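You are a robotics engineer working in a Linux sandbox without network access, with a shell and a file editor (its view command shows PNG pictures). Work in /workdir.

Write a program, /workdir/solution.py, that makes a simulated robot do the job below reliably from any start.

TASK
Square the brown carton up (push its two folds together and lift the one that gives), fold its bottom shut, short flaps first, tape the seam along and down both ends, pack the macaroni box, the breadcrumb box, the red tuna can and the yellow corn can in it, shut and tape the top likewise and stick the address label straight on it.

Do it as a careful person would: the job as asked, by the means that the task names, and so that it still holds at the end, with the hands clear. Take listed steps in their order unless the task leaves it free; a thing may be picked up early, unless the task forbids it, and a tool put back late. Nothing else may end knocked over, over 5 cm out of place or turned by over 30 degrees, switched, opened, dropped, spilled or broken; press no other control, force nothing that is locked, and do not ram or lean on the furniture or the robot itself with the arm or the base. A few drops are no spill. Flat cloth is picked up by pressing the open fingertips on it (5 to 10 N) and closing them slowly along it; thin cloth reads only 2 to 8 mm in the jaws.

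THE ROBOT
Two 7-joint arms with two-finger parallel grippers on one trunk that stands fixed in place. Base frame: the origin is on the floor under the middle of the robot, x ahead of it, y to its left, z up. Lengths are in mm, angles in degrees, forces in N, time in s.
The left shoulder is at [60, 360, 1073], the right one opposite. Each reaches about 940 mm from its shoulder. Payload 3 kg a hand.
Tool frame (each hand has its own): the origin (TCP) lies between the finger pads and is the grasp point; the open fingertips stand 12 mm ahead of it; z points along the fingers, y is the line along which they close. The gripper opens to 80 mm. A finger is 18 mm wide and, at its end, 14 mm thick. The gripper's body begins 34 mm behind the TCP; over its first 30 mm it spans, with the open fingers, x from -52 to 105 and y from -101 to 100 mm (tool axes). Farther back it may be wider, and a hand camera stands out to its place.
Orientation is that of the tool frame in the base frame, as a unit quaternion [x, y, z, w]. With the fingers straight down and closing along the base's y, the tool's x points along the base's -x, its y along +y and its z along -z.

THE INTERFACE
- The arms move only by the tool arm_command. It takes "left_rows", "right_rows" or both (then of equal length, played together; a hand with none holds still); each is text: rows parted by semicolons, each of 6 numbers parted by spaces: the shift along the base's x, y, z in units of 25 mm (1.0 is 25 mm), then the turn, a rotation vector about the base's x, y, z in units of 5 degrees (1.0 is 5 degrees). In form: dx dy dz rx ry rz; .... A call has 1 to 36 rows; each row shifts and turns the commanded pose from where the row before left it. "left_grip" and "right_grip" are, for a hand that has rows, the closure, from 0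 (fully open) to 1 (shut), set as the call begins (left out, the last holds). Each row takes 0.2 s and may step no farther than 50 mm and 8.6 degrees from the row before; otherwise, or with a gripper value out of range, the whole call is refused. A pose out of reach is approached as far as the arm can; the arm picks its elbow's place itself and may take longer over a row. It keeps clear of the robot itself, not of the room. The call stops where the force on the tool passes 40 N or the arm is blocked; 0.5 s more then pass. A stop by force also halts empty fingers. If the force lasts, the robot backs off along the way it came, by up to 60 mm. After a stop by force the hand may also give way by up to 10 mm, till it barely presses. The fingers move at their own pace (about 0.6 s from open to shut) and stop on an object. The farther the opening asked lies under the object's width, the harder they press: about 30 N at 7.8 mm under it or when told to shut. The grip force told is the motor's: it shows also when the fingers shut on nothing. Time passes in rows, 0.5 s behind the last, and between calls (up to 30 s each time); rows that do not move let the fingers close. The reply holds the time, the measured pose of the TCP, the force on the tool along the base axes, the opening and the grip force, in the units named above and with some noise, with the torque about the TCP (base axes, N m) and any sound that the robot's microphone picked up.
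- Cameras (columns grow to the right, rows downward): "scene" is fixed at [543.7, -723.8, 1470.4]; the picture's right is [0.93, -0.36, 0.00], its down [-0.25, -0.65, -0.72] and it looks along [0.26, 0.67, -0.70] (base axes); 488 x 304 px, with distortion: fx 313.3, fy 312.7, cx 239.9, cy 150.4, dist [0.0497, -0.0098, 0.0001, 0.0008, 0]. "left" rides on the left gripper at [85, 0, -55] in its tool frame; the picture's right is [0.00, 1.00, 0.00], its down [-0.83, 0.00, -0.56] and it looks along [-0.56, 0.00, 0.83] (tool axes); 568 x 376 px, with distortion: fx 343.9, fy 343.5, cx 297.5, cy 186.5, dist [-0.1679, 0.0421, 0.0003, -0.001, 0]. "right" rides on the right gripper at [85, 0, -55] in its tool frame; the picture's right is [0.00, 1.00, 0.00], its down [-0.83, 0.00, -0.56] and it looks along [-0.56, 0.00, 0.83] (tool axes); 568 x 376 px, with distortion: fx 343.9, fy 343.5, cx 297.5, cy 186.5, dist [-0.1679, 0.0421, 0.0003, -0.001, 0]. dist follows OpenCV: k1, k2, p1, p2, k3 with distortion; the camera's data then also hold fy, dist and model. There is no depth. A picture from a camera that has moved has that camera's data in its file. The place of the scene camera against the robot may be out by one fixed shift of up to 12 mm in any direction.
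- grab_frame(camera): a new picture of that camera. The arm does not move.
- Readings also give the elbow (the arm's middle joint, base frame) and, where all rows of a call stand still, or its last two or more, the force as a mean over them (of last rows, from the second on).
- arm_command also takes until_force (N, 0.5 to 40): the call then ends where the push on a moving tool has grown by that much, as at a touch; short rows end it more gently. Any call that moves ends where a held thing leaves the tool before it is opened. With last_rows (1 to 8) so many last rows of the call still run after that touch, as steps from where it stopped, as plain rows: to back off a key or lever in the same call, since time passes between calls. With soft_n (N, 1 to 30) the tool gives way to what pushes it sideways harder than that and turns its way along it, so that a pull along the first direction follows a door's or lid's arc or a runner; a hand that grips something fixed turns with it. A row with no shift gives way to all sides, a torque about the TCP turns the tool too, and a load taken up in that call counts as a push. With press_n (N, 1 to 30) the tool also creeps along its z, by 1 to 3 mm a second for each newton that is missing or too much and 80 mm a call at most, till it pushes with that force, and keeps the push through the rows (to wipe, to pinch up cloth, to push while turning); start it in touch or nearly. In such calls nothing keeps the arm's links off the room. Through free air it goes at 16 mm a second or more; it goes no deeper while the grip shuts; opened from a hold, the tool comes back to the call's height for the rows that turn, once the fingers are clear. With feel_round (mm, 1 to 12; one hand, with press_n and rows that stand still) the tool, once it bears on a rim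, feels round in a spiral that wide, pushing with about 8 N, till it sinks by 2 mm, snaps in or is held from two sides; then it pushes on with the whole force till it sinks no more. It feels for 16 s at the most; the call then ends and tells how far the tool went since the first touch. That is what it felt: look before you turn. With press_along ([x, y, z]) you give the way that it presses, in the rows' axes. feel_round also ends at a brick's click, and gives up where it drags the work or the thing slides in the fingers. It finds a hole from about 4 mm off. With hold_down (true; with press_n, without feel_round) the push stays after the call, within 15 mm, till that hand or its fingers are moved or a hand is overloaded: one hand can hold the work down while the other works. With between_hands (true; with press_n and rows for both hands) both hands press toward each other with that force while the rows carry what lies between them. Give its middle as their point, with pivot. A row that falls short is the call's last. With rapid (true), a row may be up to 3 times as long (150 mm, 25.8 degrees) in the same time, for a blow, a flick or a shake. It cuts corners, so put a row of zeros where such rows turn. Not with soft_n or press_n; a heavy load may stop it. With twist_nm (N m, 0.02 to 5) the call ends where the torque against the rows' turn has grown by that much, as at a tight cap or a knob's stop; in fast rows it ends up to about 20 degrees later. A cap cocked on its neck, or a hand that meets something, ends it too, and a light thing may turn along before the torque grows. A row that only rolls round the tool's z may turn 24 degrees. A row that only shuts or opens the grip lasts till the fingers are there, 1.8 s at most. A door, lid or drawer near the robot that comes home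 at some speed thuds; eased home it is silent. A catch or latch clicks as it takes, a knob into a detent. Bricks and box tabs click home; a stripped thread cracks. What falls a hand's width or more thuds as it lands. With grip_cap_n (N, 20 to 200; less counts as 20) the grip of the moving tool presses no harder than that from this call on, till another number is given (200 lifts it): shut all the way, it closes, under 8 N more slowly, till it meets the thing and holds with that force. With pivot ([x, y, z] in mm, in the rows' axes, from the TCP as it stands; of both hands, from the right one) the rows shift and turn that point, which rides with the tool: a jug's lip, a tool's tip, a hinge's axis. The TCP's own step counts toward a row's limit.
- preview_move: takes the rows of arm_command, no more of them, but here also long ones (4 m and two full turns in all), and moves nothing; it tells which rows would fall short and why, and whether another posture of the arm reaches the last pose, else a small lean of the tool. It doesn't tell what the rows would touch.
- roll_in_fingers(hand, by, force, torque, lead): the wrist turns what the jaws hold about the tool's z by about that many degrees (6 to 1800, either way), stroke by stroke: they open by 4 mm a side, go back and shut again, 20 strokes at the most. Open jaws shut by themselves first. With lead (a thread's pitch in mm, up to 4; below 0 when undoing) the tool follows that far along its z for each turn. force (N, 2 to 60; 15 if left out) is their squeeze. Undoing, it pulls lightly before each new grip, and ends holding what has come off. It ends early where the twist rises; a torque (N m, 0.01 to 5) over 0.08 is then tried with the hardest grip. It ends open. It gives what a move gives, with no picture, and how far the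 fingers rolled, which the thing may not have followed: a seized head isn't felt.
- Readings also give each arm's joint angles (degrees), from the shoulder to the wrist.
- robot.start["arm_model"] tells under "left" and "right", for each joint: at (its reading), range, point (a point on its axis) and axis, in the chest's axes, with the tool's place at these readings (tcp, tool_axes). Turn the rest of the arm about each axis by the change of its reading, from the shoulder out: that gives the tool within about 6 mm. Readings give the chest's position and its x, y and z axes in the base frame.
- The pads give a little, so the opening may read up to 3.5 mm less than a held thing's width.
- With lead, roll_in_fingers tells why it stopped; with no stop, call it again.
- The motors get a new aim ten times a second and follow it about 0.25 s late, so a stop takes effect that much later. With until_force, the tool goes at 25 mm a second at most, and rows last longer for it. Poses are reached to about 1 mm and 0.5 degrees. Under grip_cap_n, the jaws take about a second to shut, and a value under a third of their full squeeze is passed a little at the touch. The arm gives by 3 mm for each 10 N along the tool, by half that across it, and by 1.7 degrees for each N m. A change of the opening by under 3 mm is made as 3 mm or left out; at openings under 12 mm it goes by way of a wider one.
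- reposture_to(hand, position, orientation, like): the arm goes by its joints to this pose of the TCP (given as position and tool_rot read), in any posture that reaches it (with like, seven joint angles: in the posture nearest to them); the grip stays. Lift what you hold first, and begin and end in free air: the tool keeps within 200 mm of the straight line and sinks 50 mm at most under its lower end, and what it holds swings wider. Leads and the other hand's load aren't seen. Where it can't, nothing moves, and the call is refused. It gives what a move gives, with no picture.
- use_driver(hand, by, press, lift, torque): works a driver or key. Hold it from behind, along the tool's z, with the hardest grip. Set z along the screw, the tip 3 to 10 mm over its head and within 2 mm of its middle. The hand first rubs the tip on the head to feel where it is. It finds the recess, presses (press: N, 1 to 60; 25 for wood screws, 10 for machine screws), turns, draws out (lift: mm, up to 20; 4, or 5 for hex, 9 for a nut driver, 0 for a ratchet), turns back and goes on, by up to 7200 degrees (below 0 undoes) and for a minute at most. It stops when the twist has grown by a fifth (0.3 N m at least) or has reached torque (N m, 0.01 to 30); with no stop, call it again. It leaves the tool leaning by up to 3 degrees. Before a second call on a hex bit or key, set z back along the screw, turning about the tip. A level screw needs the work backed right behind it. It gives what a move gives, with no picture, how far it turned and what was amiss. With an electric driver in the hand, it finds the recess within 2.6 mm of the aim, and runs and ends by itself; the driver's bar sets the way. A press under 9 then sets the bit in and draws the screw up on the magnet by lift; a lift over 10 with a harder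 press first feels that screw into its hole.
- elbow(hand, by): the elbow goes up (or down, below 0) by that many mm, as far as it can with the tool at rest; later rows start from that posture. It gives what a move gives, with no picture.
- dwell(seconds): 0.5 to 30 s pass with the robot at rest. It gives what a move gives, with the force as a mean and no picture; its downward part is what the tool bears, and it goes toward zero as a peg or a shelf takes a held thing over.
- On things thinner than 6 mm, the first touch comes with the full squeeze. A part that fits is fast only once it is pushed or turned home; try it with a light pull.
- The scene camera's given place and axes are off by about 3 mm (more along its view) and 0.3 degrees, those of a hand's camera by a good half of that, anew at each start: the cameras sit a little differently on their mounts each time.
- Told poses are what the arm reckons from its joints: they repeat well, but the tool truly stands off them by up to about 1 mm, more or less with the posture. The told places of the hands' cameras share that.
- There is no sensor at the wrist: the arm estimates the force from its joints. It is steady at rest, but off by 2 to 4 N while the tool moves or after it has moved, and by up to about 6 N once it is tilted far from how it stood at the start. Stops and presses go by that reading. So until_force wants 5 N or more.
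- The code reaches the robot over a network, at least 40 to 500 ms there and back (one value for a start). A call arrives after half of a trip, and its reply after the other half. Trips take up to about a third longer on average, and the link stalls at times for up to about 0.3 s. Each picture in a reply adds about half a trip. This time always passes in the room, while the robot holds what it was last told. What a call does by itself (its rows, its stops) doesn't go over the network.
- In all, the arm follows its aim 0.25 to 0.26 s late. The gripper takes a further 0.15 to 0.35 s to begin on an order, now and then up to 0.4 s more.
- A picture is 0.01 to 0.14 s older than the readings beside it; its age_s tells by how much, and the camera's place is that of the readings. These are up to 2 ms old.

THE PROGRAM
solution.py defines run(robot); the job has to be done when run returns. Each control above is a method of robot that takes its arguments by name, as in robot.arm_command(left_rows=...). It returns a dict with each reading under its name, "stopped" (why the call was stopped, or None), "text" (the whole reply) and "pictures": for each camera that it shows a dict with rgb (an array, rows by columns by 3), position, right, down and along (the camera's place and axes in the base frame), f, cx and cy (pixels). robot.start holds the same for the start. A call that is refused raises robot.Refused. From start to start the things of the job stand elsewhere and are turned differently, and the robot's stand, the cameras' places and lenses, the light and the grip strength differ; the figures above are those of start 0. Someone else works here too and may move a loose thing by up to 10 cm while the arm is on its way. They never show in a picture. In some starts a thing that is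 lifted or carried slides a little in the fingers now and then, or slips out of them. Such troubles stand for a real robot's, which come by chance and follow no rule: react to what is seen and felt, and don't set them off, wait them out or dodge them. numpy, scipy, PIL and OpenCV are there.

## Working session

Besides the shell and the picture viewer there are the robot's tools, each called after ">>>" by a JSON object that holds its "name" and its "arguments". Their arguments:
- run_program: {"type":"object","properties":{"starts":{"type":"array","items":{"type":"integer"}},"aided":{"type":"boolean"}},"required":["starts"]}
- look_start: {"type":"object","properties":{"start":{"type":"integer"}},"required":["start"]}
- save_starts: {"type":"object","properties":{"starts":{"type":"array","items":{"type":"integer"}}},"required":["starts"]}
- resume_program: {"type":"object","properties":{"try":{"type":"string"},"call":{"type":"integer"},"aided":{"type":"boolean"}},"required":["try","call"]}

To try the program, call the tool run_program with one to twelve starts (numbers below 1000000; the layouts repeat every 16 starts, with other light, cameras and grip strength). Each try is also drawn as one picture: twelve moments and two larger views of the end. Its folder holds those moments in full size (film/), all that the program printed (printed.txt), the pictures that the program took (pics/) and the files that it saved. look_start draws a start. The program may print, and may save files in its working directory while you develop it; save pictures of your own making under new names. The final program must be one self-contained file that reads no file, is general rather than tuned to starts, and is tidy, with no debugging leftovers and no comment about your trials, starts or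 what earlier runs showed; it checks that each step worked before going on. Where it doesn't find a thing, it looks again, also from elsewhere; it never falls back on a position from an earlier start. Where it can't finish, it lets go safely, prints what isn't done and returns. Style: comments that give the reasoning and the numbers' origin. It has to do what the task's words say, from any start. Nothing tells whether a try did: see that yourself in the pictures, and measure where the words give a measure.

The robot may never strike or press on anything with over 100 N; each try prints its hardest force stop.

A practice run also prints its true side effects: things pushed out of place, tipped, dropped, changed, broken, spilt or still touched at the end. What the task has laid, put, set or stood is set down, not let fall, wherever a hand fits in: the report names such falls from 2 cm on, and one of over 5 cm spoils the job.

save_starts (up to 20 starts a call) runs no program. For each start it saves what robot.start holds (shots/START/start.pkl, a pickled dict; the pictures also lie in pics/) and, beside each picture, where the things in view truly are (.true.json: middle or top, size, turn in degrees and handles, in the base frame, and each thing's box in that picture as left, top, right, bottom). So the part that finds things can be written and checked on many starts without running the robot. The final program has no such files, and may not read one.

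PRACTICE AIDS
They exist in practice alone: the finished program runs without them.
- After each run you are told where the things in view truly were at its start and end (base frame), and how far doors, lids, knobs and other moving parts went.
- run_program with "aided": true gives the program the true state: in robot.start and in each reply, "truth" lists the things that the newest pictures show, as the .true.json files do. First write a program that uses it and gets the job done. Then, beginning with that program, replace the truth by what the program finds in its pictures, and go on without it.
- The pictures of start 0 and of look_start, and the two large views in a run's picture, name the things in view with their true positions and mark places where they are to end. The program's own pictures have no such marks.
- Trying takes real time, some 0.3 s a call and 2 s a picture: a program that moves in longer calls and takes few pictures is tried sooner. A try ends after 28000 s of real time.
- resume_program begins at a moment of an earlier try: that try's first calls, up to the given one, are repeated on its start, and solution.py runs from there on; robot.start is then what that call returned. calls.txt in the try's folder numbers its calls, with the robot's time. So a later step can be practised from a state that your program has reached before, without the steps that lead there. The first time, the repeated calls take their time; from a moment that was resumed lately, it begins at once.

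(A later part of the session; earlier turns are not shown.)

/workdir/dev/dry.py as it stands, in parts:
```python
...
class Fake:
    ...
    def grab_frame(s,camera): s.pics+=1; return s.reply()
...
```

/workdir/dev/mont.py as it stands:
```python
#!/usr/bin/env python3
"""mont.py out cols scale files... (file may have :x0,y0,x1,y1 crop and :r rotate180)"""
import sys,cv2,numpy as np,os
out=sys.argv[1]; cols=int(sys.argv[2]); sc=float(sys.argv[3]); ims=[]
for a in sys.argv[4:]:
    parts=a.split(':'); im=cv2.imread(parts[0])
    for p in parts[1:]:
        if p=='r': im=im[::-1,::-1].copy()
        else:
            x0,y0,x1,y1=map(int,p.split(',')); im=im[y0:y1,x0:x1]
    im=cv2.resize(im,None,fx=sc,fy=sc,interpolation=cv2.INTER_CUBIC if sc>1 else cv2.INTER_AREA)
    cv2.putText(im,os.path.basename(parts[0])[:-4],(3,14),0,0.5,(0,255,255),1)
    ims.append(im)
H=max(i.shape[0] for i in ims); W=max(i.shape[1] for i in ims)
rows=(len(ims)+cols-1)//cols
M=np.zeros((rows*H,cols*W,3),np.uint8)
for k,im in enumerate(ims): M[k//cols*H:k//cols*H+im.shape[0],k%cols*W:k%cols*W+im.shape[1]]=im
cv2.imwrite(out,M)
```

```bash
cd /workdir; tail -16 runs/095_start315/calls.txt | cut -c1-200; ls runs/095_start315/pics/*.png | tail -4; ls runs/095_start315 runs/095_start315/film; sed -n '/def look_at_carton/,/def take_hold_xxx/p' src/j_job.py | sed -n 1,62p; sed -n '/def shut_long_flaps/,/def tape(/p' src/j_job.py
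```

```text
80 210.4 s arm_command
81 211.6 s arm_command
82 215.4 s arm_command
83 216.6 s arm_command
84 217.6 s arm_command
85 220.2 s arm_command
86 220.3 s grab_frame
87 220.4 s grab_frame
88 223.6 s arm_command
89 225.4 s arm_command
90 226.2 s arm_command
91 228.0 s arm_command
92 231.4 s arm_command
93 232.2 s arm_command
94 234.0 s arm_command
95 237.4 s arm_command
runs/095_start315/pics/100_left.png
runs/095_start315/pics/101_right.png
runs/095_start315/pics/110_left.png
runs/095_start315/pics/111_right.png
runs/095_start315:
calls.txt
film
film.png
pics
printed.txt
solution.py

runs/095_start315/film:
00_0s.png
01_12s.png
02_38s.png
03_52s.png
04_73s.png
05_89s.png
06_110s.png
07_127s.png
08_155s.png
09_176s.png
10_224s.png
11_237s.png
    def look_at_carton(self, which=(L, R), along=45):
        target = self.carton.point(10, 0, -45)
        self.hands.travel({h: self.view(h, target, -along * SIDE[h], 40, 460) for h in which},
                          self.carton.origin[2] + 170, gaps={h: 80 for h in which})
        for hand in which:
            self.hands.unwind(hand, 25)
        return [self.look(h) for h in which]

    def check_carton(self, long_flaps, short_flaps, which=(L, R), sides=(45, 30, 60)):
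        """Measure where the carton stands, and make sure that its flaps stand at about these angles."""
        for along in sides:
            views = self.look_at_carton(which, along)
            try:
                self.carton = see_carton(views, self.carton, long_flaps, short_flaps)
                return views
            except NotSeen:
                if along == sides[-1]:
                    raise

    def park(self, hand):
        middle = self.work.origin[1] if self.work else -100
        return vec(520, middle + 340 * SIDE[hand], 1100), leaning(180)

    def travel_alone(self, hand, pose, gap=80):
        """One hand goes to work while the other gets out of its way."""
        other = L if hand == R else R
        self.hands.travel({hand: pose, other: self.park(other)}, self.safe_height(), gaps={hand: gap})

    def let_go(self):
        """Put back what a hand still holds, and take both hands up out of the way."""
        hands = self.hands
        hands.settle((L, R))
        for hand in (R, L):
            with suppress(Trouble, hands.robot.Refused):
                if hand in hands.holds:
                    width, pose = hands.holds[hand]
                    hands.put(hand, pose, self.safe_height(), width + 14)
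            with suppress(Trouble, hands.robot.Refused):
                hands.grip(hand, max(hands.gap(hand), 20))
                hands.meets(hand, backed(hands.aim[hand], 30))
            with suppress(Trouble, hands.robot.Refused):
                hands.travel({hand: self.park(hand)}, self.safe_height())

    @contextmanager
    def attempt(self):
        """Moves whose outcome is looked at afterwards anyway: if one is stopped, the hands just let go."""
        try:
            yield
        except Stopped:
            self.let_go()

    # Moving the goods

    def clearance(self, points, but, also=()):
        return min(thing.distance(points) for thing in [*also, *(t for name, t in self.things.items() if name not in but)])

    def fits(self, hand, pose, gap, but, aside=0, also=()):
        """Whether the hand gets down to this pose and away again, with a few mm to spare."""
        for p in (pose, away(pose, 30, aside), away(pose, 90, aside), shifted(away(pose, 90, aside), 50 * Z)):
            points = hand_points(p, gap)
            if points[:, 2].min() < TABLE + 2 or self.clearance(points, but, also) < 3:
                return False
    def shut_long_flaps(self, spread):
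        """Fold the long flaps over the short ones. The left hand is left holding both down."""
        hands, carton, push = self.hands, self.carton, self.on_long_flap
        # The open right fingers keep both short flaps down until the left long flap is well over them; under
        # 40 degrees it would jam on their edges.
        hands.travel({L: from_side(carton, L, -45, 175, 60, 15), R: from_side(carton, R, 0, 3, 130, 55)},
                     self.safe_height(), gaps={L: 80, R: 80})
        hands.follow({L: [push(L, spread, 15)], R: [from_side(carton, R, 0, 3, 55, 55)]})
        hands.move(R, from_side(carton, R, 0, 3, -13, 55), step=10)
        hands.move(L, *(push(L, angle) for angle in range(spread + 2, 61, 5)), step=8)
        hands.move(R, from_side(carton, R, 0, 22, 27, 55), from_side(carton, R, 0, 28, 120, 55), step=20)
        hands.move(L, *(push(L, angle) for angle in range(64, 101, 4)), step=8)
        hands.move(R, from_side(carton, R, 70, 170, 130, 30), push(R, spread, 15), gap=0)
        hands.move(R, *(push(R, angle) for angle in [*range(spread + 2, 95, 5), 95]), step=10)
        hands.move(L, *(push(L, angle) for angle in range(90, 44, -9)), push(L, 45, 25), step=15)
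        self.hold_shut()

    def shut_again(self):
        """Creased long flaps spring back to about 50 degrees when they are let go untaped."""
        hands, push = self.hands, self.on_long_flap
        hands.travel({L: push(L, 45, 25), R: push(R, 40, 15)}, self.safe_height(), gaps={L: 80, R: 0})
        hands.move(R, *(push(R, angle) for angle in range(40, 96, 5)), step=10)
        self.hold_shut()

    def across_seam(self, angle, up=0):
        """The left hand at the near end, one finger on each long flap once its own has come down to 90."""
        out, high = on_flap(angle, 55)
        return from_side(self.carton, L, -70, WIDTH / 2 + out - 20, high + up, 40, yaw=40)

    def hold_shut(self):
        """The left hand takes over from the right one. Aimed 12 mm too low, it presses with about 18 N and
        so holds the carton still."""
        hands, carton, hold = self.hands, self.carton, self.across_seam
        hands.move(L, hold(45, 30), gap=62)
        hands.move(L, *(hold(angle) for angle in range(45, 91, 5)), hold(90, -12), step=8)
        hands.move(R, from_side(carton, R, 70, 26, 30, 36), from_side(carton, R, 70, 120, 80, 30), step=20)

    # Taping

    def tape(self):
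```

View /workdir/runs/095_start315/film.png

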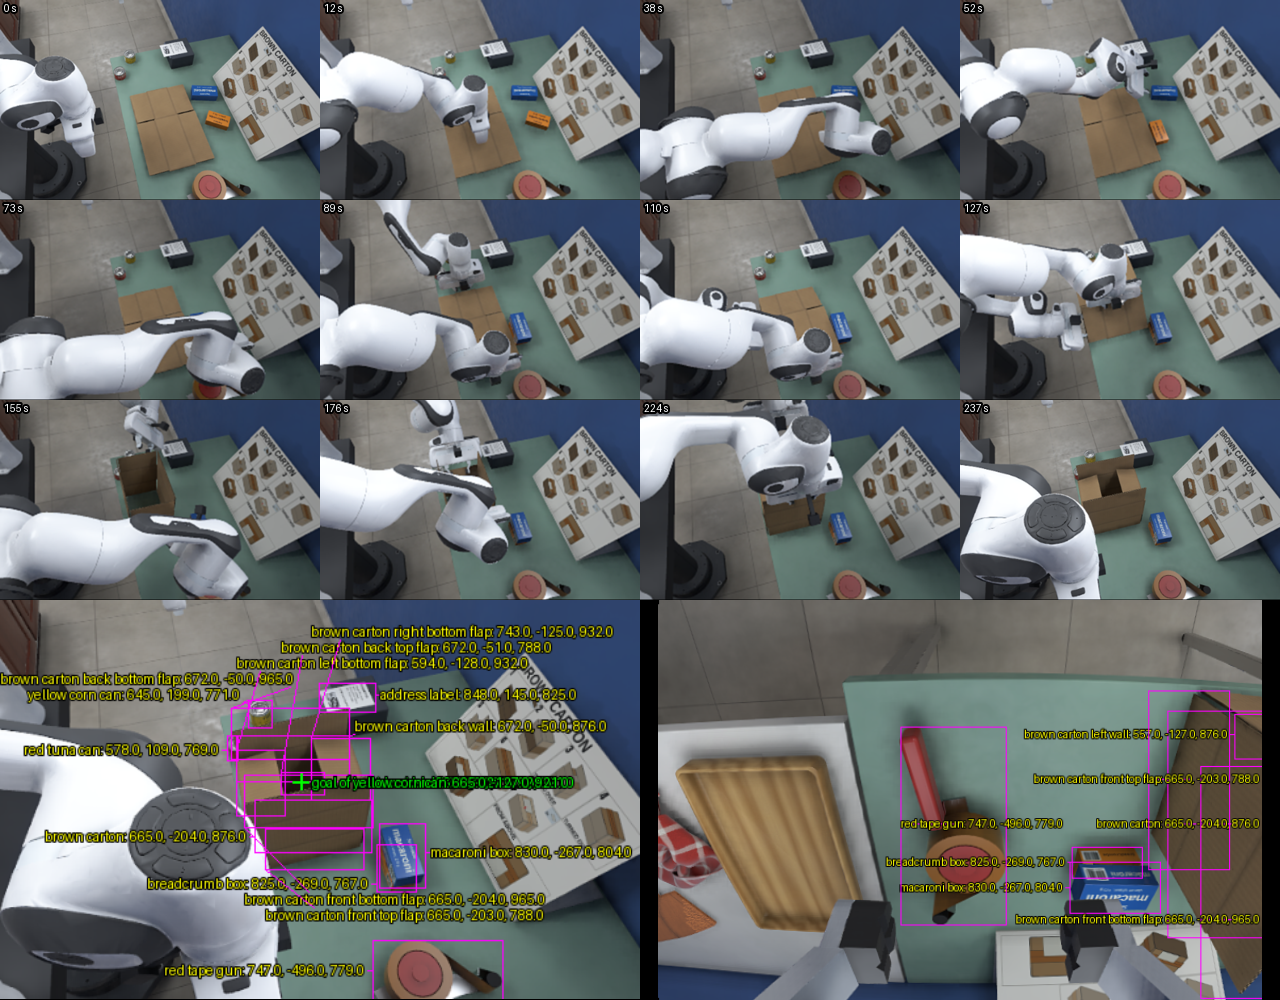

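```bash
cd /workdir; sed -n 1,400p src/a_base.py
```

```text
from contextlib import contextmanager, suppress
from itertools import chain, islice, product

import cv2
import numpy as np
from scipy.spatial.transform import Rotation

X, Y, Z = np.eye(3)
L, R = 'left', 'right'
SIDE = {L: 1, R: -1}
CAMERA = np.array([85, 0, -55.0])       # in the tool's axes
SHOULDER = {h: np.array([60, 360 * SIDE[h], 1073.0]) for h in (L, R)}


def vec(*a):
    return np.array(a, float)


def unit(v):
    v = np.asarray(v, float)
    return v / np.linalg.norm(v)


def sind(a):
    return np.sin(np.radians(a))


def cosd(a):
    return np.cos(np.radians(a))


def heading(a):
    """The level unit vector at a degrees from the base's x."""
    return vec(cosd(a), sind(a), 0)


def azimuth(v):
    return np.degrees(np.arctan2(v[1], v[0]))


def wrapped(a, period=360):
    return (a + period / 2) % period - period / 2


def turn(axis, degrees):
    return Rotation.from_rotvec(unit(axis) * np.radians(degrees)).as_matrix()


def turn_between(a, b):
    """The rotation vector, in degrees, that takes orientation a to b."""
    return np.degrees(Rotation.from_matrix(b @ a.T).as_rotvec())


def leaning(camera, lean=0, roll=0):
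    """The tool pointing down, with its camera on the side of this azimuth.

    lean swings the fingers toward the camera's side, which raises the camera; roll then turns the tool
    about that level direction, which raises one finger over the other.
    """
    x = heading(camera)
    y = np.cross(-Z, x)
    return turn(x, roll) @ turn(y, lean) @ np.column_stack([x, y, -Z])


def backed(pose, by):
    """The pose drawn back along the fingers."""
    return pose[0] - by * pose[1][:, 2], pose[1]


def shifted(pose, by):
    return pose[0] + by, pose[1]


class Frame:
    """Upright axes at some place."""

    def __init__(self, origin, yaw=0.0):
        self.origin, self.yaw, self.rot = np.array(origin, float), yaw, turn(Z, yaw)

    def point(self, x, y, z):
        return self.origin + self.rot @ vec(x, y, z)

    def moved(self, x, y, z, yaw=0):
        return Frame(self.point(x, y, z), self.yaw + yaw)

    def tip(self, point, camera, lean=0, roll=0, edge=0):
        """The pose with the fingertips at this point: their middle, or their edge toward (1) or away
        from (-1) the camera. They stand 12 mm ahead of the TCP and are 18 mm wide."""
        rot = leaning(self.yaw + camera, lean, roll)
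        return self.point(*point) - 12 * rot[:, 2] - 9 * edge * rot[:, 0], rot


class Trouble(Exception):
    """A step could not be done."""


class Stopped(Trouble):
    """The robot ended a move early."""


class Slipped(Trouble):
    """A thing has left the fingers."""


class Arm:
    """Kinematics of one arm, from the model that the robot gives."""

    def __init__(self, start, hand):
        model = start['arm_model'][hand]
        chest = np.array(start['chest position'])
        self.at = np.array(model['at'], float)
        self.low, self.high = (np.array(model['range'], float) + [4, -4]).T
        self.low[3] = max(self.low[3], 30)      # short of the stretched elbow
        self.points = np.array(model['point']) + chest
        self.axes = np.array([unit(a) for a in model['axis']])
        self.tcp = np.array(model['tcp']) + chest
        self.rot = Rotation.from_matrix(np.array(model['tool_axes']).T).as_matrix()

    def forward(self, q):
        steps = Rotation.from_rotvec(self.axes * np.radians(q - self.at)[:, None]).as_matrix()
        rot, shift, points, axes = np.eye(3), np.zeros(3), [], []
        for point, axis, step in zip(self.points, self.axes, steps):
            points.append(rot @ point + shift)
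            axes.append(rot @ axis)
            shift = shift + rot @ (point - step @ point)
            rot = rot @ step
        return rot @ self.tcp + shift, rot @ self.rot, np.array(points), np.array(axes)

    def solve(self, p, rot, q):
        """Joint angles for a pose, searched from q, and how far (mm) they miss it."""
        q = np.clip(np.array(q, float), self.low, self.high)
        for _ in range(40):
            here, here_rot, points, axes = self.forward(q)
            error = np.r_[(p - here) / 300, np.radians(turn_between(here_rot, rot))]
            if np.linalg.norm(error) < 1e-3:
                break
            jacobian = np.vstack([np.cross(axes, here - points).T / 300, axes.T])
            free = np.ones(7)
            for _ in range(3):
                j = jacobian * free
                dq = np.degrees(j.T @ np.linalg.solve(j @ j.T + 1e-3 * np.eye(6), error))
                held = ((q <= self.low) & (dq < 0)) | ((q >= self.high) & (dq > 0))
                if not held.any():
                    break
                free[held] = 0
            q = np.clip(q + dq * min(1, 20 / max(1e-9, abs(dq).max())), self.low, self.high)
        return q, 300 * np.linalg.norm(error)


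class Hands:
    """The robot, commanded by absolute poses instead of rows."""

    def __init__(self, robot):
        self.robot = robot
        self.last = robot.start
        self.arms = {h: Arm(robot.start, h) for h in (L, R)}
        self.aim = {h: self.pose(h) for h in (L, R)}
        self.holds = {}             # by hand: the width of what it holds, and the pose that puts it back
        self.heard = ''

    def call(self, name, **arguments):
        reply = getattr(self.robot, name)(**arguments)
        if 'left_position' in reply:
            self.last = reply
        self.heard += ' '.join(line for line in reply['text'].split('\n') if line.startswith('heard'))
        return reply

    def pose(self, hand):
        rot = Rotation.from_quat(self.last[hand + '_tool_rot']).as_matrix()
        return np.array(self.last[hand + '_position'], float), rot

    def force(self, hand):
        return np.array(self.last[hand + '_contact_force'], float)

    def gap(self, hand):
        return self.last[hand + '_finger_gap']

    def joints(self, hand):
        return np.array(self.last[hand + '_joint angles'], float)

    def follow(self, ways, step=45, swing=8, gaps=None, **options):
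        """Play lists of poses, {hand: [(position, orientation), ...]}, together.

        step (mm) and swing (degrees) are the most per row of 0.2 s.
        """
        rows, ends = {h: [] for h in ways}, {h: [] for h in ways}
        at = {h: self.aim[h] for h in ways}
        for i in range(max(len(way) for way in ways.values())):
            legs = {}
            for h, way in ways.items():
                p, rot = way[min(i, len(way) - 1)]
                legs[h] = (p - at[h][0], turn_between(at[h][1], rot))
            n = max(max(np.linalg.norm(d) / step, np.linalg.norm(r) / swing) for d, r in legs.values())
            n = max(1, int(np.ceil(n - 1e-6)))
            for h, (d, r) in legs.items():
                for _ in range(n):
                    rows[h].append(' '.join('%.4f' % v for v in np.r_[d / n / 25, r / n / 5]))
                    at[h] = (at[h][0] + d / n, Rotation.from_rotvec(np.radians(r / n)).as_matrix() @ at[h][1])
                    ends[h].append(at[h])
        for h, gap in (gaps or {}).items():
            options[h + '_grip'] = 1 - gap / 80
            self.holds.pop(h, None)
        count = len(next(iter(rows.values())))
        for first in range(0, count, 36):
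            reply = self.call('arm_command', **{h + '_rows': '; '.join(rows[h][first:first + 36]) for h in ways},
                              **options)
            for h in ways:
                self.aim[h] = ends[h][min(first + 36, count) - 1]
            # 40 N, the most that the arm pushes with, bend it by less than this.
            short = any(np.linalg.norm(self.pose(h)[0] - self.aim[h][0]) > 25 or
                        np.linalg.norm(turn_between(self.pose(h)[1], self.aim[h][1])) > 10 for h in ways)
            empty = [h for h, (width, _) in self.holds.items() if self.gap(h) < width - 8]
            if reply['stopped'] or short or empty:
                self.settle((L, R) if reply['stopped'] else ways)       # a stop also ends the other hand's push
                if empty:
                    del self.holds[empty[0]]
                    print('The %s hand has lost what it held.' % empty[0])
                    raise Slipped('it slipped out of the fingers')
                raise Stopped(reply['stopped'] or 'a pose was out of reach')

    def settle(self, hands):
        """Count the next rows from where the hands are, so that small errors don't add up."""
        for h in hands:
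            self.aim[h] = self.pose(h)

    def move(self, hand, *poses, gap=None, **options):
        self.follow({hand: poses}, gaps=None if gap is None else {hand: gap}, **options)

    def shift(self, hand, by, **options):
        self.move(hand, shifted(self.aim[hand], by), **options)

    def meets(self, hand, *poses, force=10, **options):
        """Move slowly, and tell whether the hand met something on the way and stopped there."""
        try:
            self.move(hand, *poses, until_force=force, **options)
        except Stopped:
            return True
        return False

    def grip(self, hand, gap, **options):
        self.shift(hand, np.zeros(3), gap=gap, **options)
        return self.gap(hand)

    def take_hold(self, hand, pose, width, back=None):
        """Go the last bit to a grasp and shut the fingers. Tell whether they hold a thing this wide. If the
        job has to be given up, the thing is put down at the pose back, or else where it was taken."""
        if self.meets(hand, pose) or not -5 < self.grip(hand, 0) - width < width / 5:
            return False
        self.holds[hand] = width, back or pose
        return True

    def put(self, hand, pose, over, gap):
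        """Carry what the hand holds to this pose, lower it until it stands, and open the fingers."""
        self.travel({hand: shifted(pose, 25 * Z)}, over)
        self.meets(hand, pose, force=7)
        self.grip(hand, gap)

    def wait(self, seconds):
        self.call('dwell', seconds=seconds)

    def travel(self, goals, over, gaps=None):
        """Take hands through free air to poses: up to the height over, across, and down.

        The last joint can't go all round, so the tool's turn about the vertical is counted out in full
        instead of being taken the shortest way.
        """
        spans = {}
        for h, (p, rot) in goals.items():
            self.unwind(h, 75)
            here, here_rot = self.aim[h]
            spans[h] = (self.unwound(h, here, here_rot, 180 + SIDE[h] * self.joints(h)[6]),
                        self.unwound(h, p, rot, 180 - SIDE[h] * 45))
        count = 1 + int(max(np.linalg.norm(b - a) for a, b in spans.values()) / 8)
        ways = {}
        for h, (a, b) in spans.items():
            first, last = (self.raised(h, pose, over) for pose in (self.aim[h], goals[h]))
            ways[h] = []
            for t in np.linspace(0, 1, count + 1):
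                *swing, camera = a + t * (b - a)
                rot = Rotation.from_rotvec(np.radians([*swing, 0])).as_matrix() @ leaning(camera)
                ways[h].append((first + t * (last - first), rot))
            ways[h].append(goals[h])
        self.follow(ways, step=48, swing=8.4, gaps=gaps)
        self.settle(goals)

    def raised(self, hand, pose, height):
        """The place at this height over a pose, drawn in toward the shoulder where the arm is too short."""
        p, rot = pose
        if p[2] >= height:
            return p
        places = [vec(p[0], p[1], height) - by * heading(azimuth(p - SHOULDER[hand])) for by in range(0, 100, 15)]
        return next((place for place in places if self.reaches(hand, (place, rot))), places[0])

    def unwound(self, hand, p, rot, near):
        """The fingers' swing from straight down (about x and y) and the camera's azimuth, the latter
        within half a turn of near, which is counted from the direction in which the arm reaches."""
        axis = np.cross(-Z, rot[:, 2])
        sine = np.linalg.norm(axis)
        swing = axis / max(sine, 1e-9) * np.arctan2(sine, -rot[2, 2])
        camera = azimuth(Rotation.from_rotvec(-swing).apply(rot[:, 0]))
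        near += azimuth(p - SHOULDER[hand])
        return vec(*np.degrees(swing[:2]), near + wrapped(camera - near))

    def posture(self, hand, pose):
        """Joint angles for a pose with the elbow up, and how far they miss it."""
        p, rot = pose
        reach = azimuth(p - SHOULDER[hand])
        last = SIDE[hand] * (self.unwound(hand, p, rot, 180 - SIDE[hand] * 45)[2] - reach - 180)
        return self.arms[hand].solve(p, rot, vec(-SIDE[hand] * reach, 50, 0, 80, 0, 50, last))

    def reaches(self, hand, pose):
        return self.posture(hand, pose)[1] < 1

    def unwind(self, hand, limit):
        """With the upper arm upright, joints 1 and 3 can wind up against each other until one of them
        meets its end. Past the limit this undoes that, high up, since the hand swings wide meanwhile."""
        if abs(self.joints(hand)[2]) > limit:
            p, rot = pose = self.raised(hand, self.aim[hand], 1100), self.aim[hand][1]
            with suppress(Stopped):
                self.move(hand, pose)
            with suppress(self.robot.Refused):
                self.call('reposture_to', hand=hand, position=p.tolist(),
                          orientation=Rotation.from_matrix(rot).as_quat().tolist(),
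                          like=self.posture(hand, pose)[0].tolist())
            self.settle([hand])
```

```bash
cd /workdir; sed -n '/def on_long_flap/,/def shut_long_flaps/p' src/j_job.py; cat src/z_main.py; cat dev/b; cat dev/m5.py; cat dev/hooks.py
```

```text
    def on_long_flap(self, hand, angle, off=CARD):
        """On the outer face of the hand's own long flap, the left hand nearer the robot. The hand steepens as
        it sinks, and then bears with its lower edge. Where the crease resists most, the fingertips rub toward
        the hinge: that presses the light carton onto the table instead of pushing it away."""
        pitch = np.interp(angle, [60, 85], [15, 36])
        edge = 1 if angle < pitch else -1
        out, up = on_flap(angle, np.interp(angle, [-30, -10, 50], [61, 74, 56]) + 9 * edge, off)
        return from_side(self.carton, hand, -45 if hand == L else 70, WIDTH / 2 + out, up, pitch, edge)

    def shut_long_flaps(self, spread):
def run(robot):
    job = Job(robot)
    steps = job.steps()
    for done, (name, step) in enumerate(steps):
        try:
            step()
        except (Trouble, robot.Refused) as trouble:
            job.let_go()
            print('Could not %s: %s.' % (name, trouble))
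            print('Not done: %s.' % '; '.join(name for name, _ in steps[done:]))
            return
    print('The carton is packed, taped and labelled.')
#!/usr/bin/env python3
"""b exp.py [run mark]: build solution.py from src/*.py (not z_main) + hooks + experiment"""
import sys,glob,pickle
s=''.join(open(f).read()+'\n\n' for f in sorted(glob.glob('/workdir/src/[a-y]*.py')))+open('/workdir/dev/hooks.py').read()+open('/workdir/dev/stubs.py').read()
if len(sys.argv)>2:
    d=glob.glob("/workdir/runs/%03d_start%s"%(int(sys.argv[2].split("_")[0]),(sys.argv[2].split("_")+["*"])[1]))[0]; ck=open(d+'/ck_%s.pkl'%sys.argv[3],'rb').read()
    s+='\n_CK=%r\n_MARK=%r\n'%(ck,sys.argv[3])
    for l in open(d+'/log.txt'):
        if l.startswith('MARK '+sys.argv[3]+' '): print(d.split('/')[-1],l.strip())
else: s+='\n_CK=None\n_MARK=None\n'
s+=open('/workdir/dev/'+sys.argv[1]).read()
compile(s,'solution.py','exec'); open('/workdir/solution.py','w').write(s)
def run(robot): play(robot)

import pickle as _pk, time as _time
np.set_printoptions(precision=1, suppress=True, linewidth=220)
_log=open('log.txt','w'); _T0=_time.time()
def log(*a): print(*a,file=_log,flush=True)
Hands.n=0; Hands.quiet=False
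_call=Hands.call
def _c(s,name,**k):
    r=_call(s,name,**k); s.n+=1
    if name=='grab_frame': log(f'#{s.n} pic {k["camera"]}'); s.shot=r
    elif name!='arm_command' and 'left_position' in r and 'hand' in k: show(s,k['hand'],name)
    return r
Hands.call=_c
def show(s,h,tag=''):
    l=s.last
    import re
    txt=[x for x in l['text'].split('\n') if not re.match(r'(left|right)_[a-z_ ]+:|chest |t:|stops so far|(left|right) joints allow',x)]
    log(f"#{s.n} t{l['t']:.0f} {h[0]} {tag}",' '.join('%.1f'%v for v in l[h+'_position']),'F',' '.join('%.1f'%v for v in l[h+'_contact_force']),'T',' '.join('%.2f'%v for v in l[h+'_wrist_torque']),'g%.1f'%l[h+'_finger_gap'],'q',' '.join('%d'%x for x in l[h+'_joint angles']),' | '.join(txt).replace('the force on the tool changed by as much as was asked; the commanded pose now lies on the row\'s line, as far along as the tool got','UF')[:400])
_f=Hands.follow
def _fo(s,ways,**k):
    import sys
    f=sys._getframe(1); where=''
    while f and not where:
        if type(f.f_locals.get('self')).__name__=='Job': where='%s:%d'%(f.f_code.co_name[:9],f.f_lineno)
        f=f.f_back
    try: return _f(s,ways,**k)
    finally:
        for h,w in ways.items():
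            p,rot=s.pose(h); show(s,h,where+' e%.1f/%.1f'%(np.linalg.norm(p-w[-1][0]),np.linalg.norm(turn_between(rot,w[-1][1]))))
Hands.follow=_fo
def truth(s,*keys):
    o=[]
    for t in s.shot.get('truth',[]):
        n=t['name']
        if any(k in n for k in keys or ['']) and 'inside' not in n:
            n=n.replace('brown carton ','').replace(' flap','').replace('bottom','b').replace(' top',' t').replace(' wall',' W')
            o.append(f"{n} {t['now']:.0f}" + (f"@{[int(x) for x in t['centre']]}" if ' W' in n else '') if 'now' in t else f"{n} {[int(x) for x in t['centre']]} y{t['yaw']:.0f} t{t['tilt']}")
    if o: log('   TRUTH','; '.join(sorted(o)))
def pic(s,cam,*keys):
    p=s.look(cam); truth(s,*(keys or ['carton'])); return p
def mark(s,name,state=None):
    log('MARK',name,'call',s.n,'real %.0f'%(_time.time()-_T0))
    _pk.dump((s.n,s.aim,state),open('ck_%s.pkl'%name,'wb'))
def restore(s):
    s.n,s.aim,state=_pk.loads(_CK); return state
def tv(s,name):
    for t in s.last.get('truth',[]):
        if t['name']=='brown carton '+name or t['name']==name: return t
```

```bash
cd /workdir; cat dev/stubs.py; sed -n '/    def steps/,/    def safe_height/p' src/j_job.py | head -60; sed -n '/    def shut_bottom/,/def on_long_flap/p' src/j_job.py | head -90; grep -n "    def " src/j_job.py | awk '{printf "%s ", $3}' | sed 's/(self[^ ]*//g'
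```

```text
# ---- logging of sight against truth
TRUTH={}
def _tr(s):
    TRUTH.clear()
    for t in s.last.get('truth',[]): TRUTH[t['name']]=t
_look=Job.look
def _lk(j,cam):
    v=_look(j,cam)
    for t in j.hands.shot.get('truth',[]): TRUTH[t['name']]=dict(t,n=j.hands.n)
    TRUTH['n']={'n':j.hands.n}
    truth(j.hands,'carton',' box',' can','gun','label')
    return v
Job.look=_lk
TN={MACARONI:'macaroni box',BREADCRUMBS:'breadcrumb box',TUNA:'red tuna can',CORN:'yellow corn can'}
def _t(n):
    t=TRUTH.get(n); return t if t and t['n']>=TRUTH['n']['n']-1 else None
def t_flat(views,guess=None):
    t=_t('brown carton'); return t and Frame((t['centre'][0],t['centre'][1],TABLE),t['yaw']+90).moved(0,-75,0)
def t_goods(views,name,guess=None):
    t=_t(TN[name]); return t and Frame(vec(*t['centre'])-Z*SIZES[name][2]/2,t['yaw'])
def t_gun(views,guess=None):
    t=_t('red tape gun'); return t and Frame(t['handles'][0],t['yaw'])
def t_label(views,guess=None):
    t=_t('address label'); return t and Frame(t['centre'],t['yaw']+90).moved(-57,0,0)
def t_carton(views,guess,*a):
    t,b=_t('brown carton'),_t('brown carton back wall')
    return t and b and Frame((vec(*t['centre'])+b['centre'])/2*(1,1,0)+guess.origin*Z,t['yaw'])
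t_tube=t_carton
_LAST=[None]; _bf=best_fit
def best_fit(*a,**k):
    _LAST[0]=_bf(*a,**k); return _LAST[0]
def _wrap(n):
    o=globals()['see_'+n]
    def w(views,*a):
        tag='SEE %s %s'%(n,a[0][:4] if n=='goods' else '')
        try: f=o(views,*a)
        except NotSeen as e: log(tag,'NOT',e); raise
        t=globals()['t_'+n](views,*a); l=_LAST[0]
        log(tag,f.origin,'y%.1f'%f.yaw,l.extras if len(l.extras) else '','q%.2f/%.2f/%d'%(l.edged,l.filled,l.points),'ERR %s %.1f'%(f.origin-t.origin,0 if getattr(f,'cylinder',0) else wrapped(f.yaw-t.yaw,180)) if t else '')
        return f
    globals()['see_'+n]=w
for _n in ('flat','goods','gun','label','carton','tube'): _wrap(_n)

def play(robot,until=None):
    import sys,types
    m=sys.modules['jobmod']=types.ModuleType('jobmod')
    for k in (Frame,Block,Eyes): k.__module__='jobmod'; setattr(m,k.__name__,k)
    job=Job(robot); first=0
    if _CK:
        first,state=restore(job.hands); job.__dict__.update(_pk.loads(state))
    for i,(name,step) in enumerate(job.steps()):
        if i<first: continue
        log('STEP',i,name)
        try: step()
        except Exception as e:
            import traceback; log(traceback.format_exc()[-1200:]); print('FAILED',name,e)
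            for c in (L,R,'scene'): robot.grab_frame(camera=c)
            break
        mark(job.hands,'s%d'%(i+1),(i+1,_pk.dumps({k:v for k,v in job.__dict__.items() if k!='hands'})))
        if i==until: break
    return job
def play0(robot):
    import sys,types
    m=sys.modules['jobmod']=types.ModuleType('jobmod')
    for k in (Frame,Block,Eyes): k.__module__='jobmod'; setattr(m,k.__name__,k)
    job=Job(robot); first,state=restore(job.hands); job.__dict__.update(_pk.loads(state)); return job
_sfg=see_fallen_gun
def see_fallen_gun(views,e):
    try: g=_sfg(views,e)
    except NotSeen as e: log('SEE fallen NOT',e); raise
    t=_t('red tape gun'); log('SEE fallen',g.origin,'y%.1f p%.1f r%.1f'%(g.yaw,g.pitch,g.roll),'ERR %s %.1f tilt %s'%(g.origin-t['handles'][0],wrapped(g.yaw-t['yaw']),t['tilt']) if t else '')
    return g
    def steps(self):
        return [('make room for the carton', self.make_room),
                ('square the carton up', self.square_up),
                ('stand it bottom up', self.upend),
                ('fold the short bottom flaps', self.crease_short_flaps),
                ('turn its seam toward the robot', self.swing_round),
                ('shut the bottom', self.shut_bottom),
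                ('tape the bottom', self.tape),
                ('stand it upright', self.stand_upright),
                ('open its top wide', self.open_top),
                ('pack the macaroni box', self.pack_macaroni),
                ('pack the breadcrumb box', self.pack_breadcrumbs),
                ('pack the tuna can', self.pack_tuna),
                ('pack the corn can', self.pack_corn),
                ('shut the top', self.shut_top),
                ('tape the top', self.tape),
                ('stick the label on', self.stick_label)]

    # Looking

    def look(self, hand):
        return self.eyes.view(self.hands.call('grab_frame', camera=hand)['pictures'][hand], hand, self.hands)

    def view(self, hand, target, along, tilt, distance):
        """The pose from which the hand's camera looks at the target, along an azimuth and tilted from
        straight down, or more if the arm needs that. The camera is set at 34 degrees to the fingers."""
        for tilt in range(tilt, tilt + 25, 6):
            rot = leaning(along + 180, 34 - tilt)
            pose = target - distance * (heading(along) * sind(tilt) - Z * cosd(tilt)) - rot @ CAMERA, rot
            if self.hands.reaches(hand, pose):
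                break
        return pose

    def safe_height(self):
    def shut_bottom(self):
        self.spread_long_flaps(65)
        self.check_carton(-33, 77)
        self.shut_long_flaps(-42)

    def on_long_flap(self, hand, angle, off=CARD):
__init__ steps look view safe_height from_above close_in take_stock set_flat look_at_carton check_carton park travel_alone let_go attempt clearance fits still_there pick shift_goods cameras(thing): grasps(thing): gets_down(pose): choose(): waits slide_goods on_top(beyond, room(by): make_room choose_places can_to_move in_the_way stands_well good_spots slide_flat square_up on_left_fold on_right_fold lift_fold left(push): give_up(): bend_past_square pin(x, quarter_turn poses(angle, follow(*stages, upend crease_short_flaps poses(inward, follow(*stages, drag_carton pinch(frame): swing_round spread_long_flaps poses(out, follow(*stages, shut_bottom on_long_flap shut_long_flaps shut_again across_seam hold_shut tape carry_gun take_gun fits_on_gun find_gun topple_gun tipped(angle, slide_gun swivel_gun raised(frame, beside_carton gun_to_carton gun_to_home roller run_gun roll(*stages, stand_upright open_top place_open_carton packing_grasp take pack at(x, pack_macaroni lay(at): pack_breadcrumbs lay(at): pack_can lay(at): pack_tuna pack_corn shut_top push(end, stick_label lay_label pinch(frame, swung(angle, dab(x, 
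```

```bash
cd /workdir; sed -n '/    def spread_long_flaps/,/def shut_bottom/p' src/j_job.py; sed -n '/^def from_side/,/^def /p' src/*.py; sed -n '/    def safe_height/,/def from_above/p' src/j_job.py; sed -n '/    def __init__/,/def steps/p' src/j_job.py; for r in 093_start107 093_start201; do grep -A12 "^STEP 5" runs/$r/log.txt | grep -v TRUTH| cut -c1-170; done
```

```text
    def spread_long_flaps(self, angle):
        """Bend both long flaps outward, out of the hands' way; a good half of the angle stays."""
        hands = self.hands

        def poses(out, up):
            return {h: self.carton.tip((0, SIDE[h] * (WIDTH / 2 + out), up), 90 * SIDE[h], -8, edge=1) for h in (L, R)}

        def follow(*stages, **options):
            hands.follow({h: [poses(*stage)[h] for stage in stages] for h in (L, R)}, **options)

        hands.travel(poses(70, 130), self.carton.origin[2] + 140, gaps={L: 50, R: 50})
        follow((-10, 100), (-10, 58))
        follow(*(on_flap(-a, 58, 0) for a in np.linspace(5, angle, 8)), step=8)
        hands.wait(3)
        follow(*(on_flap(-a, 58, -6) for a in (60, 40, 20)), (30, 120))

    def shut_bottom(self):
def from_side(frame, hand, x, out, up, pitch, edge=-1, yaw=0):
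    """The hand comes from its own side, camera on top, with the fingers pitch degrees under the level.
    out is counted from the frame toward that side."""
    return frame.tip((x, SIDE[hand] * out, up), yaw - 90 * SIDE[hand], 90 - pitch, edge=edge)


def away(pose, by, aside):
    def safe_height(self):
        """Over the goods, the gun and the feeder, and over the carton's flaps once it stands."""
        return (self.carton.origin[2] if self.carton else TABLE) + 150

    def from_above(self, see, *known, which=(L, R)):
    def __init__(self, robot):
        self.hands, self.eyes = Hands(robot), Eyes()
        self.things = {}            # Blocks by name: the goods, and what else a hand has to keep off
        self.set_out = {}           # where goods have been set down to wait
        self.near_edge = self.left_edge = None
        self.flat = None            # the middle of the flat carton
        self.fold = None            # where its left fold is to lie for squaring
        self.work = None            # where the carton is worked on from then on: the middle of its foot
        self.carton = None          # the squared carton: the middle of its rim, x along the seam
        self.label = None
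        self.gun = None             # where it lies, if that is known
        self.gun_home = None        # where the gun was taken from, before any slip

    def steps(self):
STEP 5 shut the bottom
#105 t263 l spread_lo:1400 e0.9/0.1 667.4 9.1 1069.4 F 0.3 0.2 0.2 T -0.01 -0.06 -0.09 g50.0 q 45 27 -21 84 18 68 -70 
#105 t263 r spread_lo:1400 e1.1/0.3 666.2 -265.7 1069.2 F -3.8 -0.5 0.7 T -0.04 -0.64 0.18 g49.5 q -2 10 10 105 6 62 -85 
#106 t265 l spread_lo:1401 e0.2/0.1 666.6 -70.8 998.1 F -0.6 -0.6 -0.7 T 0.13 -0.12 -0.06 g50.0 q 18 38 21 77 -7 61 -51 
#106 t265 r spread_lo:1401 e0.5/0.2 666.1 -186.4 997.9 F -1.4 -0.5 0.7 T 0.06 -0.29 0.14 g49.5 q 2 17 12 107 5 53 -78 
#107 t269 l spread_lo:1402 e4.6/0.2 666.5 -9.0 969.1 F -2.7 -0.6 5.5 T 0.07 -0.10 -0.06 g50.0 q 12 33 21 89 -5 54 -56 
#107 t269 r spread_lo:1402 e3.4/0.3 666.5 -248.8 968.0 F -2.8 1.9 5.9 T -0.11 -0.41 0.20 g49.5 q -1 17 11 111 6 49 -84 
#109 t274 l spread_lo:1404 e1.0/0.1 666.5 -30.5 1061.1 F -1.1 -0.7 0.4 T 0.12 -0.08 -0.17 g50.0 q 14 31 22 79 -5 66 -55 
#109 t274 r spread_lo:1404 e0.6/0.3 666.3 -226.8 1060.0 F -1.4 0.9 1.5 T -0.21 -0.22 0.11 g49.5 q 0 12 12 104 6 61 -81 
#110 t277 l look_at_c:942 e1.6/0.4 530.8 16.3 1190.0 F -0.9 -0.3 0.2 T 0.17 -0.02 -0.11 g80.0 q 15 0 20 102 1 71 -9 
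#110 t277 r look_at_c:942 e0.5/0.5 531.6 -274.0 1188.9 F -1.9 0.2 1.5 T 0.10 -0.33 0.01 g79.5 q -3 -18 10 121 7 71 -40 
#111 pic left
STEP 5 shut the bottom
#122 t270 l spread_lo:1400 e1.0/0.3 669.9 -36.3 1069.9 F -1.0 -0.1 -0.5 T -0.01 -0.19 0.01 g49.9 q 27 31 4 76 4 68 -59 
#122 t270 r spread_lo:1400 e1.0/0.7 668.3 -313.8 1070.3 F 1.3 -2.8 1.4 T 0.10 -0.03 -0.03 g49.9 q -7 11 10 104 6 64 -89 
#123 t272 l spread_lo:1401 e1.0/0.4 668.7 -118.0 997.7 F -0.7 -0.7 0.6 T 0.11 -0.23 0.24 g49.9 q 23 45 20 65 -8 66 -49 
#123 t272 r spread_lo:1401 e0.3/0.1 668.8 -232.9 997.9 F 0.5 0.5 -0.7 T -0.13 -0.10 -0.03 g49.9 q -2 16 13 108 5 53 -82 
#124 t276 l spread_lo:1402 e4.6/0.4 668.3 -56.5 968.7 F -2.1 -2.3 6.5 T -0.01 0.08 0.18 g49.9 q 17 38 20 81 -6 57 -53 
#124 t276 r spread_lo:1402 e4.0/0.4 669.0 -295.4 968.6 F -1.1 -0.2 7.0 T 0.03 0.20 -0.09 g50.2 q -6 17 11 112 5 50 -89 
#126 t282 l spread_lo:1404 e1.0/0.3 668.5 -77.7 1060.1 F 0.3 -0.6 0.4 T 0.25 -0.08 0.01 g49.9 q 19 37 21 68 -6 70 -51 
#126 t282 r spread_lo:1404 e0.4/0.4 668.9 -272.8 1060.0 F -1.7 -0.1 0.6 T -0.10 -0.28 -0.03 g49.9 q -5 11 12 105 6 61 -86 
#127 t284 l look_at_c:942 e0.7/0.3 533.5 -30.5 1188.5 F 0.1 -1.3 0.1 T 0.18 -0.04 -0.08 g79.7 q 21 5 18 96 -1 72 -4 
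#127 t284 r look_at_c:942 e1.1/0.3 534.5 -319.8 1187.9 F -0.2 -0.4 -0.3 T 0.07 -0.09 -0.10 g80.0 q -8 -18 10 122 7 71 -45 
#128 pic left
```

```bash
cd /workdir; cat > dev/n1.py <<'E'
def run(robot):
    print(robot.start['text'])
    for c in ('scene',L,R): robot.grab_frame(camera=c)
E
dev/b n1.py
```

```text
(no output)
```

>>> {"name": "resume_program", "arguments": {"try": "095_start315", "call": 90, "aided": true}}

```text
start 315: the program ran to its end; ended at 227 s after 3 calls; force stops 0; side effects: none; picture: runs/096_start315/film.png
truly, at the start (base frame, mm): brown carton middle [723.0, -125.0, 752.0], turned -90.0 degrees; macaroni box middle [917.0, -98.0, 770.0], turned 162.0 degrees; brown carton inside top [678.0, -125.0, 828.0], turned -90.0 degrees; breadcrumb box middle [922.0, -239.0, 767.0], turned 145.0 degrees; red tuna can middle [578.0, 109.0, 769.0], turned 2.0 degrees; yellow corn can middle [645.0, 199.0, 771.0], turned 38.0 degrees; address label middle [848.0, 145.0, 825.0], turned -90.0 degrees; brown carton back bottom flap middle [634.0, -275.0, 761.0], turned to 0.0 degrees (shut 90.0, open 0.0); brown carton right bottom flap middle [638.0, -310.0, 754.0], turned to -0.0 degrees (shut 90.0, open 0.0); brown carton front bottom flap middle [634.0, -125.0, 752.0], turned to 0.0 degrees (shut 90.0, open 0.0); brown carton left bottom flap middle [638.0, -90.0, 758.0], turned to 0.0 degrees (shut 90.0, open 0.0); brown carton back wall middle [723.0, -275.0, 761.0], turned to 178.0 degrees (shut 90.0, open 0.0); label feeder middle [874.0, 145.0, 787.0], turned -90.0 degrees; brown carton left wall middle [723.0, -90.0, 758.0], turned to 2.0 degrees (shut 90.0, open 0.0); brown carton back top flap middle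 [812.0, -275.0, 761.0], turned to 0.0 degrees (shut 90.0, open 0.0); red tape gun middle [747.0, -496.0, 779.0], turned 10.0 degrees
truly, at the end (base frame, mm): brown carton middle [665.0, -204.0, 876.0], turned 0.0 degrees; macaroni box middle [830.0, -267.0, 804.0], turned -94.0 degrees; brown carton inside top [665.0, -127.0, 921.0], turned 0.0 degrees; breadcrumb box middle [825.0, -269.0, 767.0], turned -90.0 degrees; address label middle [848.0, 145.0, 825.0], turned -90.0 degrees; brown carton front bottom flap middle [665.0, -204.0, 965.0], turned to 0.0 degrees (shut 90.0, open 0.0); brown carton back bottom flap middle [672.0, -50.0, 965.0], turned to 0.0 degrees (shut 90.0, open 0.0); brown carton left bottom flap middle [594.0, -128.0, 932.0], turned to 76.9 degrees (shut 90.0, open 0.0); brown carton right bottom flap middle [743.0, -125.0, 932.0], turned to 77.2 degrees (shut 90.0, open 0.0); brown carton back wall middle [672.0, -50.0, 876.0], turned to 92.6 degrees (shut 90.0, open 0.0); brown carton left wall middle [557.0, -127.0, 876.0], turned to 87.4 degrees (shut 90.0, open 0.0); brown carton front top flap middle [665.0, -203.0, 788.0], turned to 0.5 degrees (shut 90.0, open 0.0); brown carton back top flap middle [672.0, -51.0, 788.0], turned to 0.6 degrees (shut 90.0, open 0.0); label feeder middle [874.0, 145.0, 787.0], turned -90.0 degrees; red tape gun middle [747.0, -496.0, 779.0], turned 10.0 degrees
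truly, parts that move: brown carton back bottom flap turns from 90 (shut) to 0 (open) degrees: 0 at the start, 0 to 0 on the way, 0 at the end; brown carton right bottom flap turns from 90 (shut) to 0 (open) degrees: -0 at the start, -1.8 to 128 on the way, 77.2 at the end; brown carton front bottom flap turns from 90 (shut) to 0 (open) degrees: 0 at the start, -0.1 to 0 on the way, 0 at the end; brown carton left bottom flap turns from 90 (shut) to 0 (open) degrees: 0 at the start, 0 to 127.7 on the way, 76.9 at the end; brown carton back wall turns from 90 (shut) to 0 (open) degrees: 178 at the start, 45 to 178 on the way, 92.6 at the end; brown carton left wall turns from 90 (shut) to 0 (open) degrees: 2 at the start, 2 to 135 on the way, 87.4 at the end; brown carton back top flap turns from 90 (shut) to 0 (open) degrees: 0 at the start, 0 to 1.2 on the way, 0.6 at the end; brown carton front top flap turns from 90 (shut) to 0 (open) degrees: 0 at the start, 0 to 1.3 on the way, 0.5 at the end
t: 226.2
left_position: [667.5, -69.0, 1024.0]
left_tool_rot: [0.703, 0.708, -0.049, 0.043]
left_contact_force: [2.0, 0.5, 0.2]
left_mean force: [2.4, 0.28, 0.44]
left_wrist_torque: [0.01, 0.28, -0.17]
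left_finger_gap: 50.0
left_grasp_force: 0.1
left_joint angles: [24.2, 36.9, 13.5, 74.1, -1.9, 65.9, -54.2]
left_elbow: [284.1, 238.0, 1278.0]
right_position: [668.8, -184.1, 1023.3]
right_tool_rot: [-0.705, 0.706, 0.05, 0.047]
right_contact_force: [-0.5, -0.3, -0.9]
right_mean force: [-0.67, -0.14, -1.14]
right_wrist_torque: [-0.1, -0.24, -0.08]
right_finger_gap: 49.8
right_grasp_force: 0.1
right_joint angles: [-6.9, 17.5, 23.2, 104.8, 1.0, 57.2, -75.1]
right_elbow: [230.0, -348.0, 1351.0]
right joints allow a turn about the tool's z of: [10.0, -160.0]
chest position: [-0.0, 0.0, 1073.0]
chest axes: [[1.0, 0.0, 0.0], [0.0, 1.0, 0.0], [0.0, 0.0, 1.0]]
stops so far: 1
```

>>> {"name": "resume_program", "arguments": {"try": "095_start315", "call": 89}}

```text
start 315: the program ran to its end; ended at 226 s after 3 calls; force stops 0; side effects: none; picture: runs/097_start315/film.png
truly, at the start (base frame, mm): brown carton middle [723.0, -125.0, 752.0], turned -90.0 degrees; macaroni box middle [917.0, -98.0, 770.0], turned 162.0 degrees; brown carton inside top [678.0, -125.0, 828.0], turned -90.0 degrees; breadcrumb box middle [922.0, -239.0, 767.0], turned 145.0 degrees; red tuna can middle [578.0, 109.0, 769.0], turned 2.0 degrees; yellow corn can middle [645.0, 199.0, 771.0], turned 38.0 degrees; address label middle [848.0, 145.0, 825.0], turned -90.0 degrees; brown carton back bottom flap middle [634.0, -275.0, 761.0], turned to 0.0 degrees (shut 90.0, open 0.0); brown carton right bottom flap middle [638.0, -310.0, 754.0], turned to -0.0 degrees (shut 90.0, open 0.0); brown carton front bottom flap middle [634.0, -125.0, 752.0], turned to 0.0 degrees (shut 90.0, open 0.0); brown carton left bottom flap middle [638.0, -90.0, 758.0], turned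 to 0.0 degrees (shut 90.0, open 0.0); brown carton back wall middle [723.0, -275.0, 761.0], turned to 178.0 degrees (shut 90.0, open 0.0); label feeder middle [874.0, 145.0, 787.0], turned -90.0 degrees; brown carton left wall middle [723.0, -90.0, 758.0], turned to 2.0 degrees (shut 90.0, open 0.0); brown carton back top flap middle [812.0, -275.0, 761.0], turned to 0.0 degrees (shut 90.0, open 0.0); red tape gun middle [747.0, -496.0, 779.0], turned 10.0 degrees
truly, at the end (base frame, mm): brown carton middle [665.0, -204.0, 876.0], turned 0.0 degrees; macaroni box middle [830.0, -267.0, 804.0], turned -94.0 degrees; brown carton inside top [665.0, -127.0, 921.0], turned 0.0 degrees; breadcrumb box middle [825.0, -269.0, 767.0], turned -90.0 degrees; address label middle [848.0, 145.0, 825.0], turned -90.0 degrees; brown carton front bottom flap middle [665.0, -204.0, 965.0], turned to 0.0 degrees (shut 90.0, open 0.0); brown carton back bottom flap middle [672.0, -50.0, 965.0], turned to 0.0 degrees (shut 90.0, open 0.0); brown carton left bottom flap middle [594.0, -128.0, 932.0], turned to 76.9 degrees (shut 90.0, open 0.0); brown carton right bottom flap middle [743.0, -125.0, 932.0], turned to 77.2 degrees (shut 90.0, open 0.0); brown carton back wall middle [672.0, -50.0, 876.0], turned to 92.6 degrees (shut 90.0, open 0.0); brown carton left wall middle [557.0, -127.0, 876.0], turned to 87.4 degrees (shut 90.0, open 0.0); brown carton front top flap middle [665.0, -203.0, 788.0], turned to 0.5 degrees (shut 90.0, open 0.0); brown carton back top flap middle [672.0, -51.0, 788.0], turned to 0.6 degrees (shut 90.0, open 0.0); label feeder middle [874.0, 145.0, 787.0], turned -90.0 degrees; red tape gun middle [747.0, -496.0, 779.0], turned 10.0 degrees
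truly, parts that move: brown carton back bottom flap turns from 90 (shut) to 0 (open) degrees: 0 at the start, 0 to 0 on the way, 0 at the end; brown carton right bottom flap turns from 90 (shut) to 0 (open) degrees: -0 at the start, -1.8 to 128 on the way, 77.2 at the end; brown carton front bottom flap turns from 90 (shut) to 0 (open) degrees: 0 at the start, -0.1 to 0 on the way, 0 at the end; brown carton left bottom flap turns from 90 (shut) to 0 (open) degrees: 0 at the start, 0 to 127.7 on the way, 76.9 at the end; brown carton back wall turns from 90 (shut) to 0 (open) degrees: 178 at the start, 45 to 178 on the way, 92.6 at the end; brown carton left wall turns from 90 (shut) to 0 (open) degrees: 2 at the start, 2 to 135 on the way, 87.4 at the end; brown carton back top flap turns from 90 (shut) to 0 (open) degrees: 0 at the start, 0 to 1.2 on the way, 0.6 at the end; brown carton front top flap turns from 90 (shut) to 0 (open) degrees: 0 at the start, 0 to 1.3 on the way, 0.5 at the end
t: 225.4
left_position: [667.6, -68.6, 1025.1]
left_tool_rot: [0.703, 0.708, -0.049, 0.043]
left_contact_force: [1.6, -0.7, 1.6]
left_wrist_torque: [0.11, 0.14, 0.0]
left_finger_gap: 50.0
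left_grasp_force: 0.2
left_joint angles: [24.2, 37.0, 13.5, 73.8, -1.9, 66.2, -54.2]
left_elbow: [283.8, 238.0, 1277.1]
right_position: [668.9, -184.0, 1023.7]
right_tool_rot: [0.706, -0.705, -0.05, -0.048]
right_contact_force: [-1.0, 0.4, -0.2]
right_wrist_torque: [-0.22, -0.09, -0.1]
right_finger_gap: 49.8
right_grasp_force: 0.0
right_joint angles: [-6.9, 17.5, 23.3, 104.8, 1.1, 57.1, -75.3]
right_elbow: [230.0, -348.0, 1352.0]
left joints allow a turn about the tool's z of: [170.0, 0.0]
right joints allow a turn about the tool's z of: [10.0, -160.0]
the right forearm leant on something, up to 20 N
chest position: [-0.2, 0.1, 1073.0]
chest axes: [[1.0, 0.0, 0.0003], [0.0, 1.0, -0.0001], [-0.0003, 0.0001, 1.0]]
stops so far: 1
stopped in row 3 (right hand): the arm was blocked; the commanded pose is now the measured one
```

```bash
cd /workdir; ls runs/096_start315/pics runs/096_start315/film | tail -30 | tr '\n' ' '; F=$(ls runs/096_start315/pics/*.png | tail -3); python3 dev/mont.py /tmp/m.png 2 1.0 $F $(ls runs/096_start315/film/*.png | tail -1)
```

```text
runs/096_start315/film: 00_0s.png 01_12s.png 02_38s.png 03_52s.png 04_73s.png 05_89s.png 06_110s.png 07_127s.png 08_155s.png 09_176s.png 10_224s.png 11_227s.png  runs/096_start315/pics: 117_scene.json 117_scene.png 118_left.json 118_left.png 119_right.json 119_right.png 
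```

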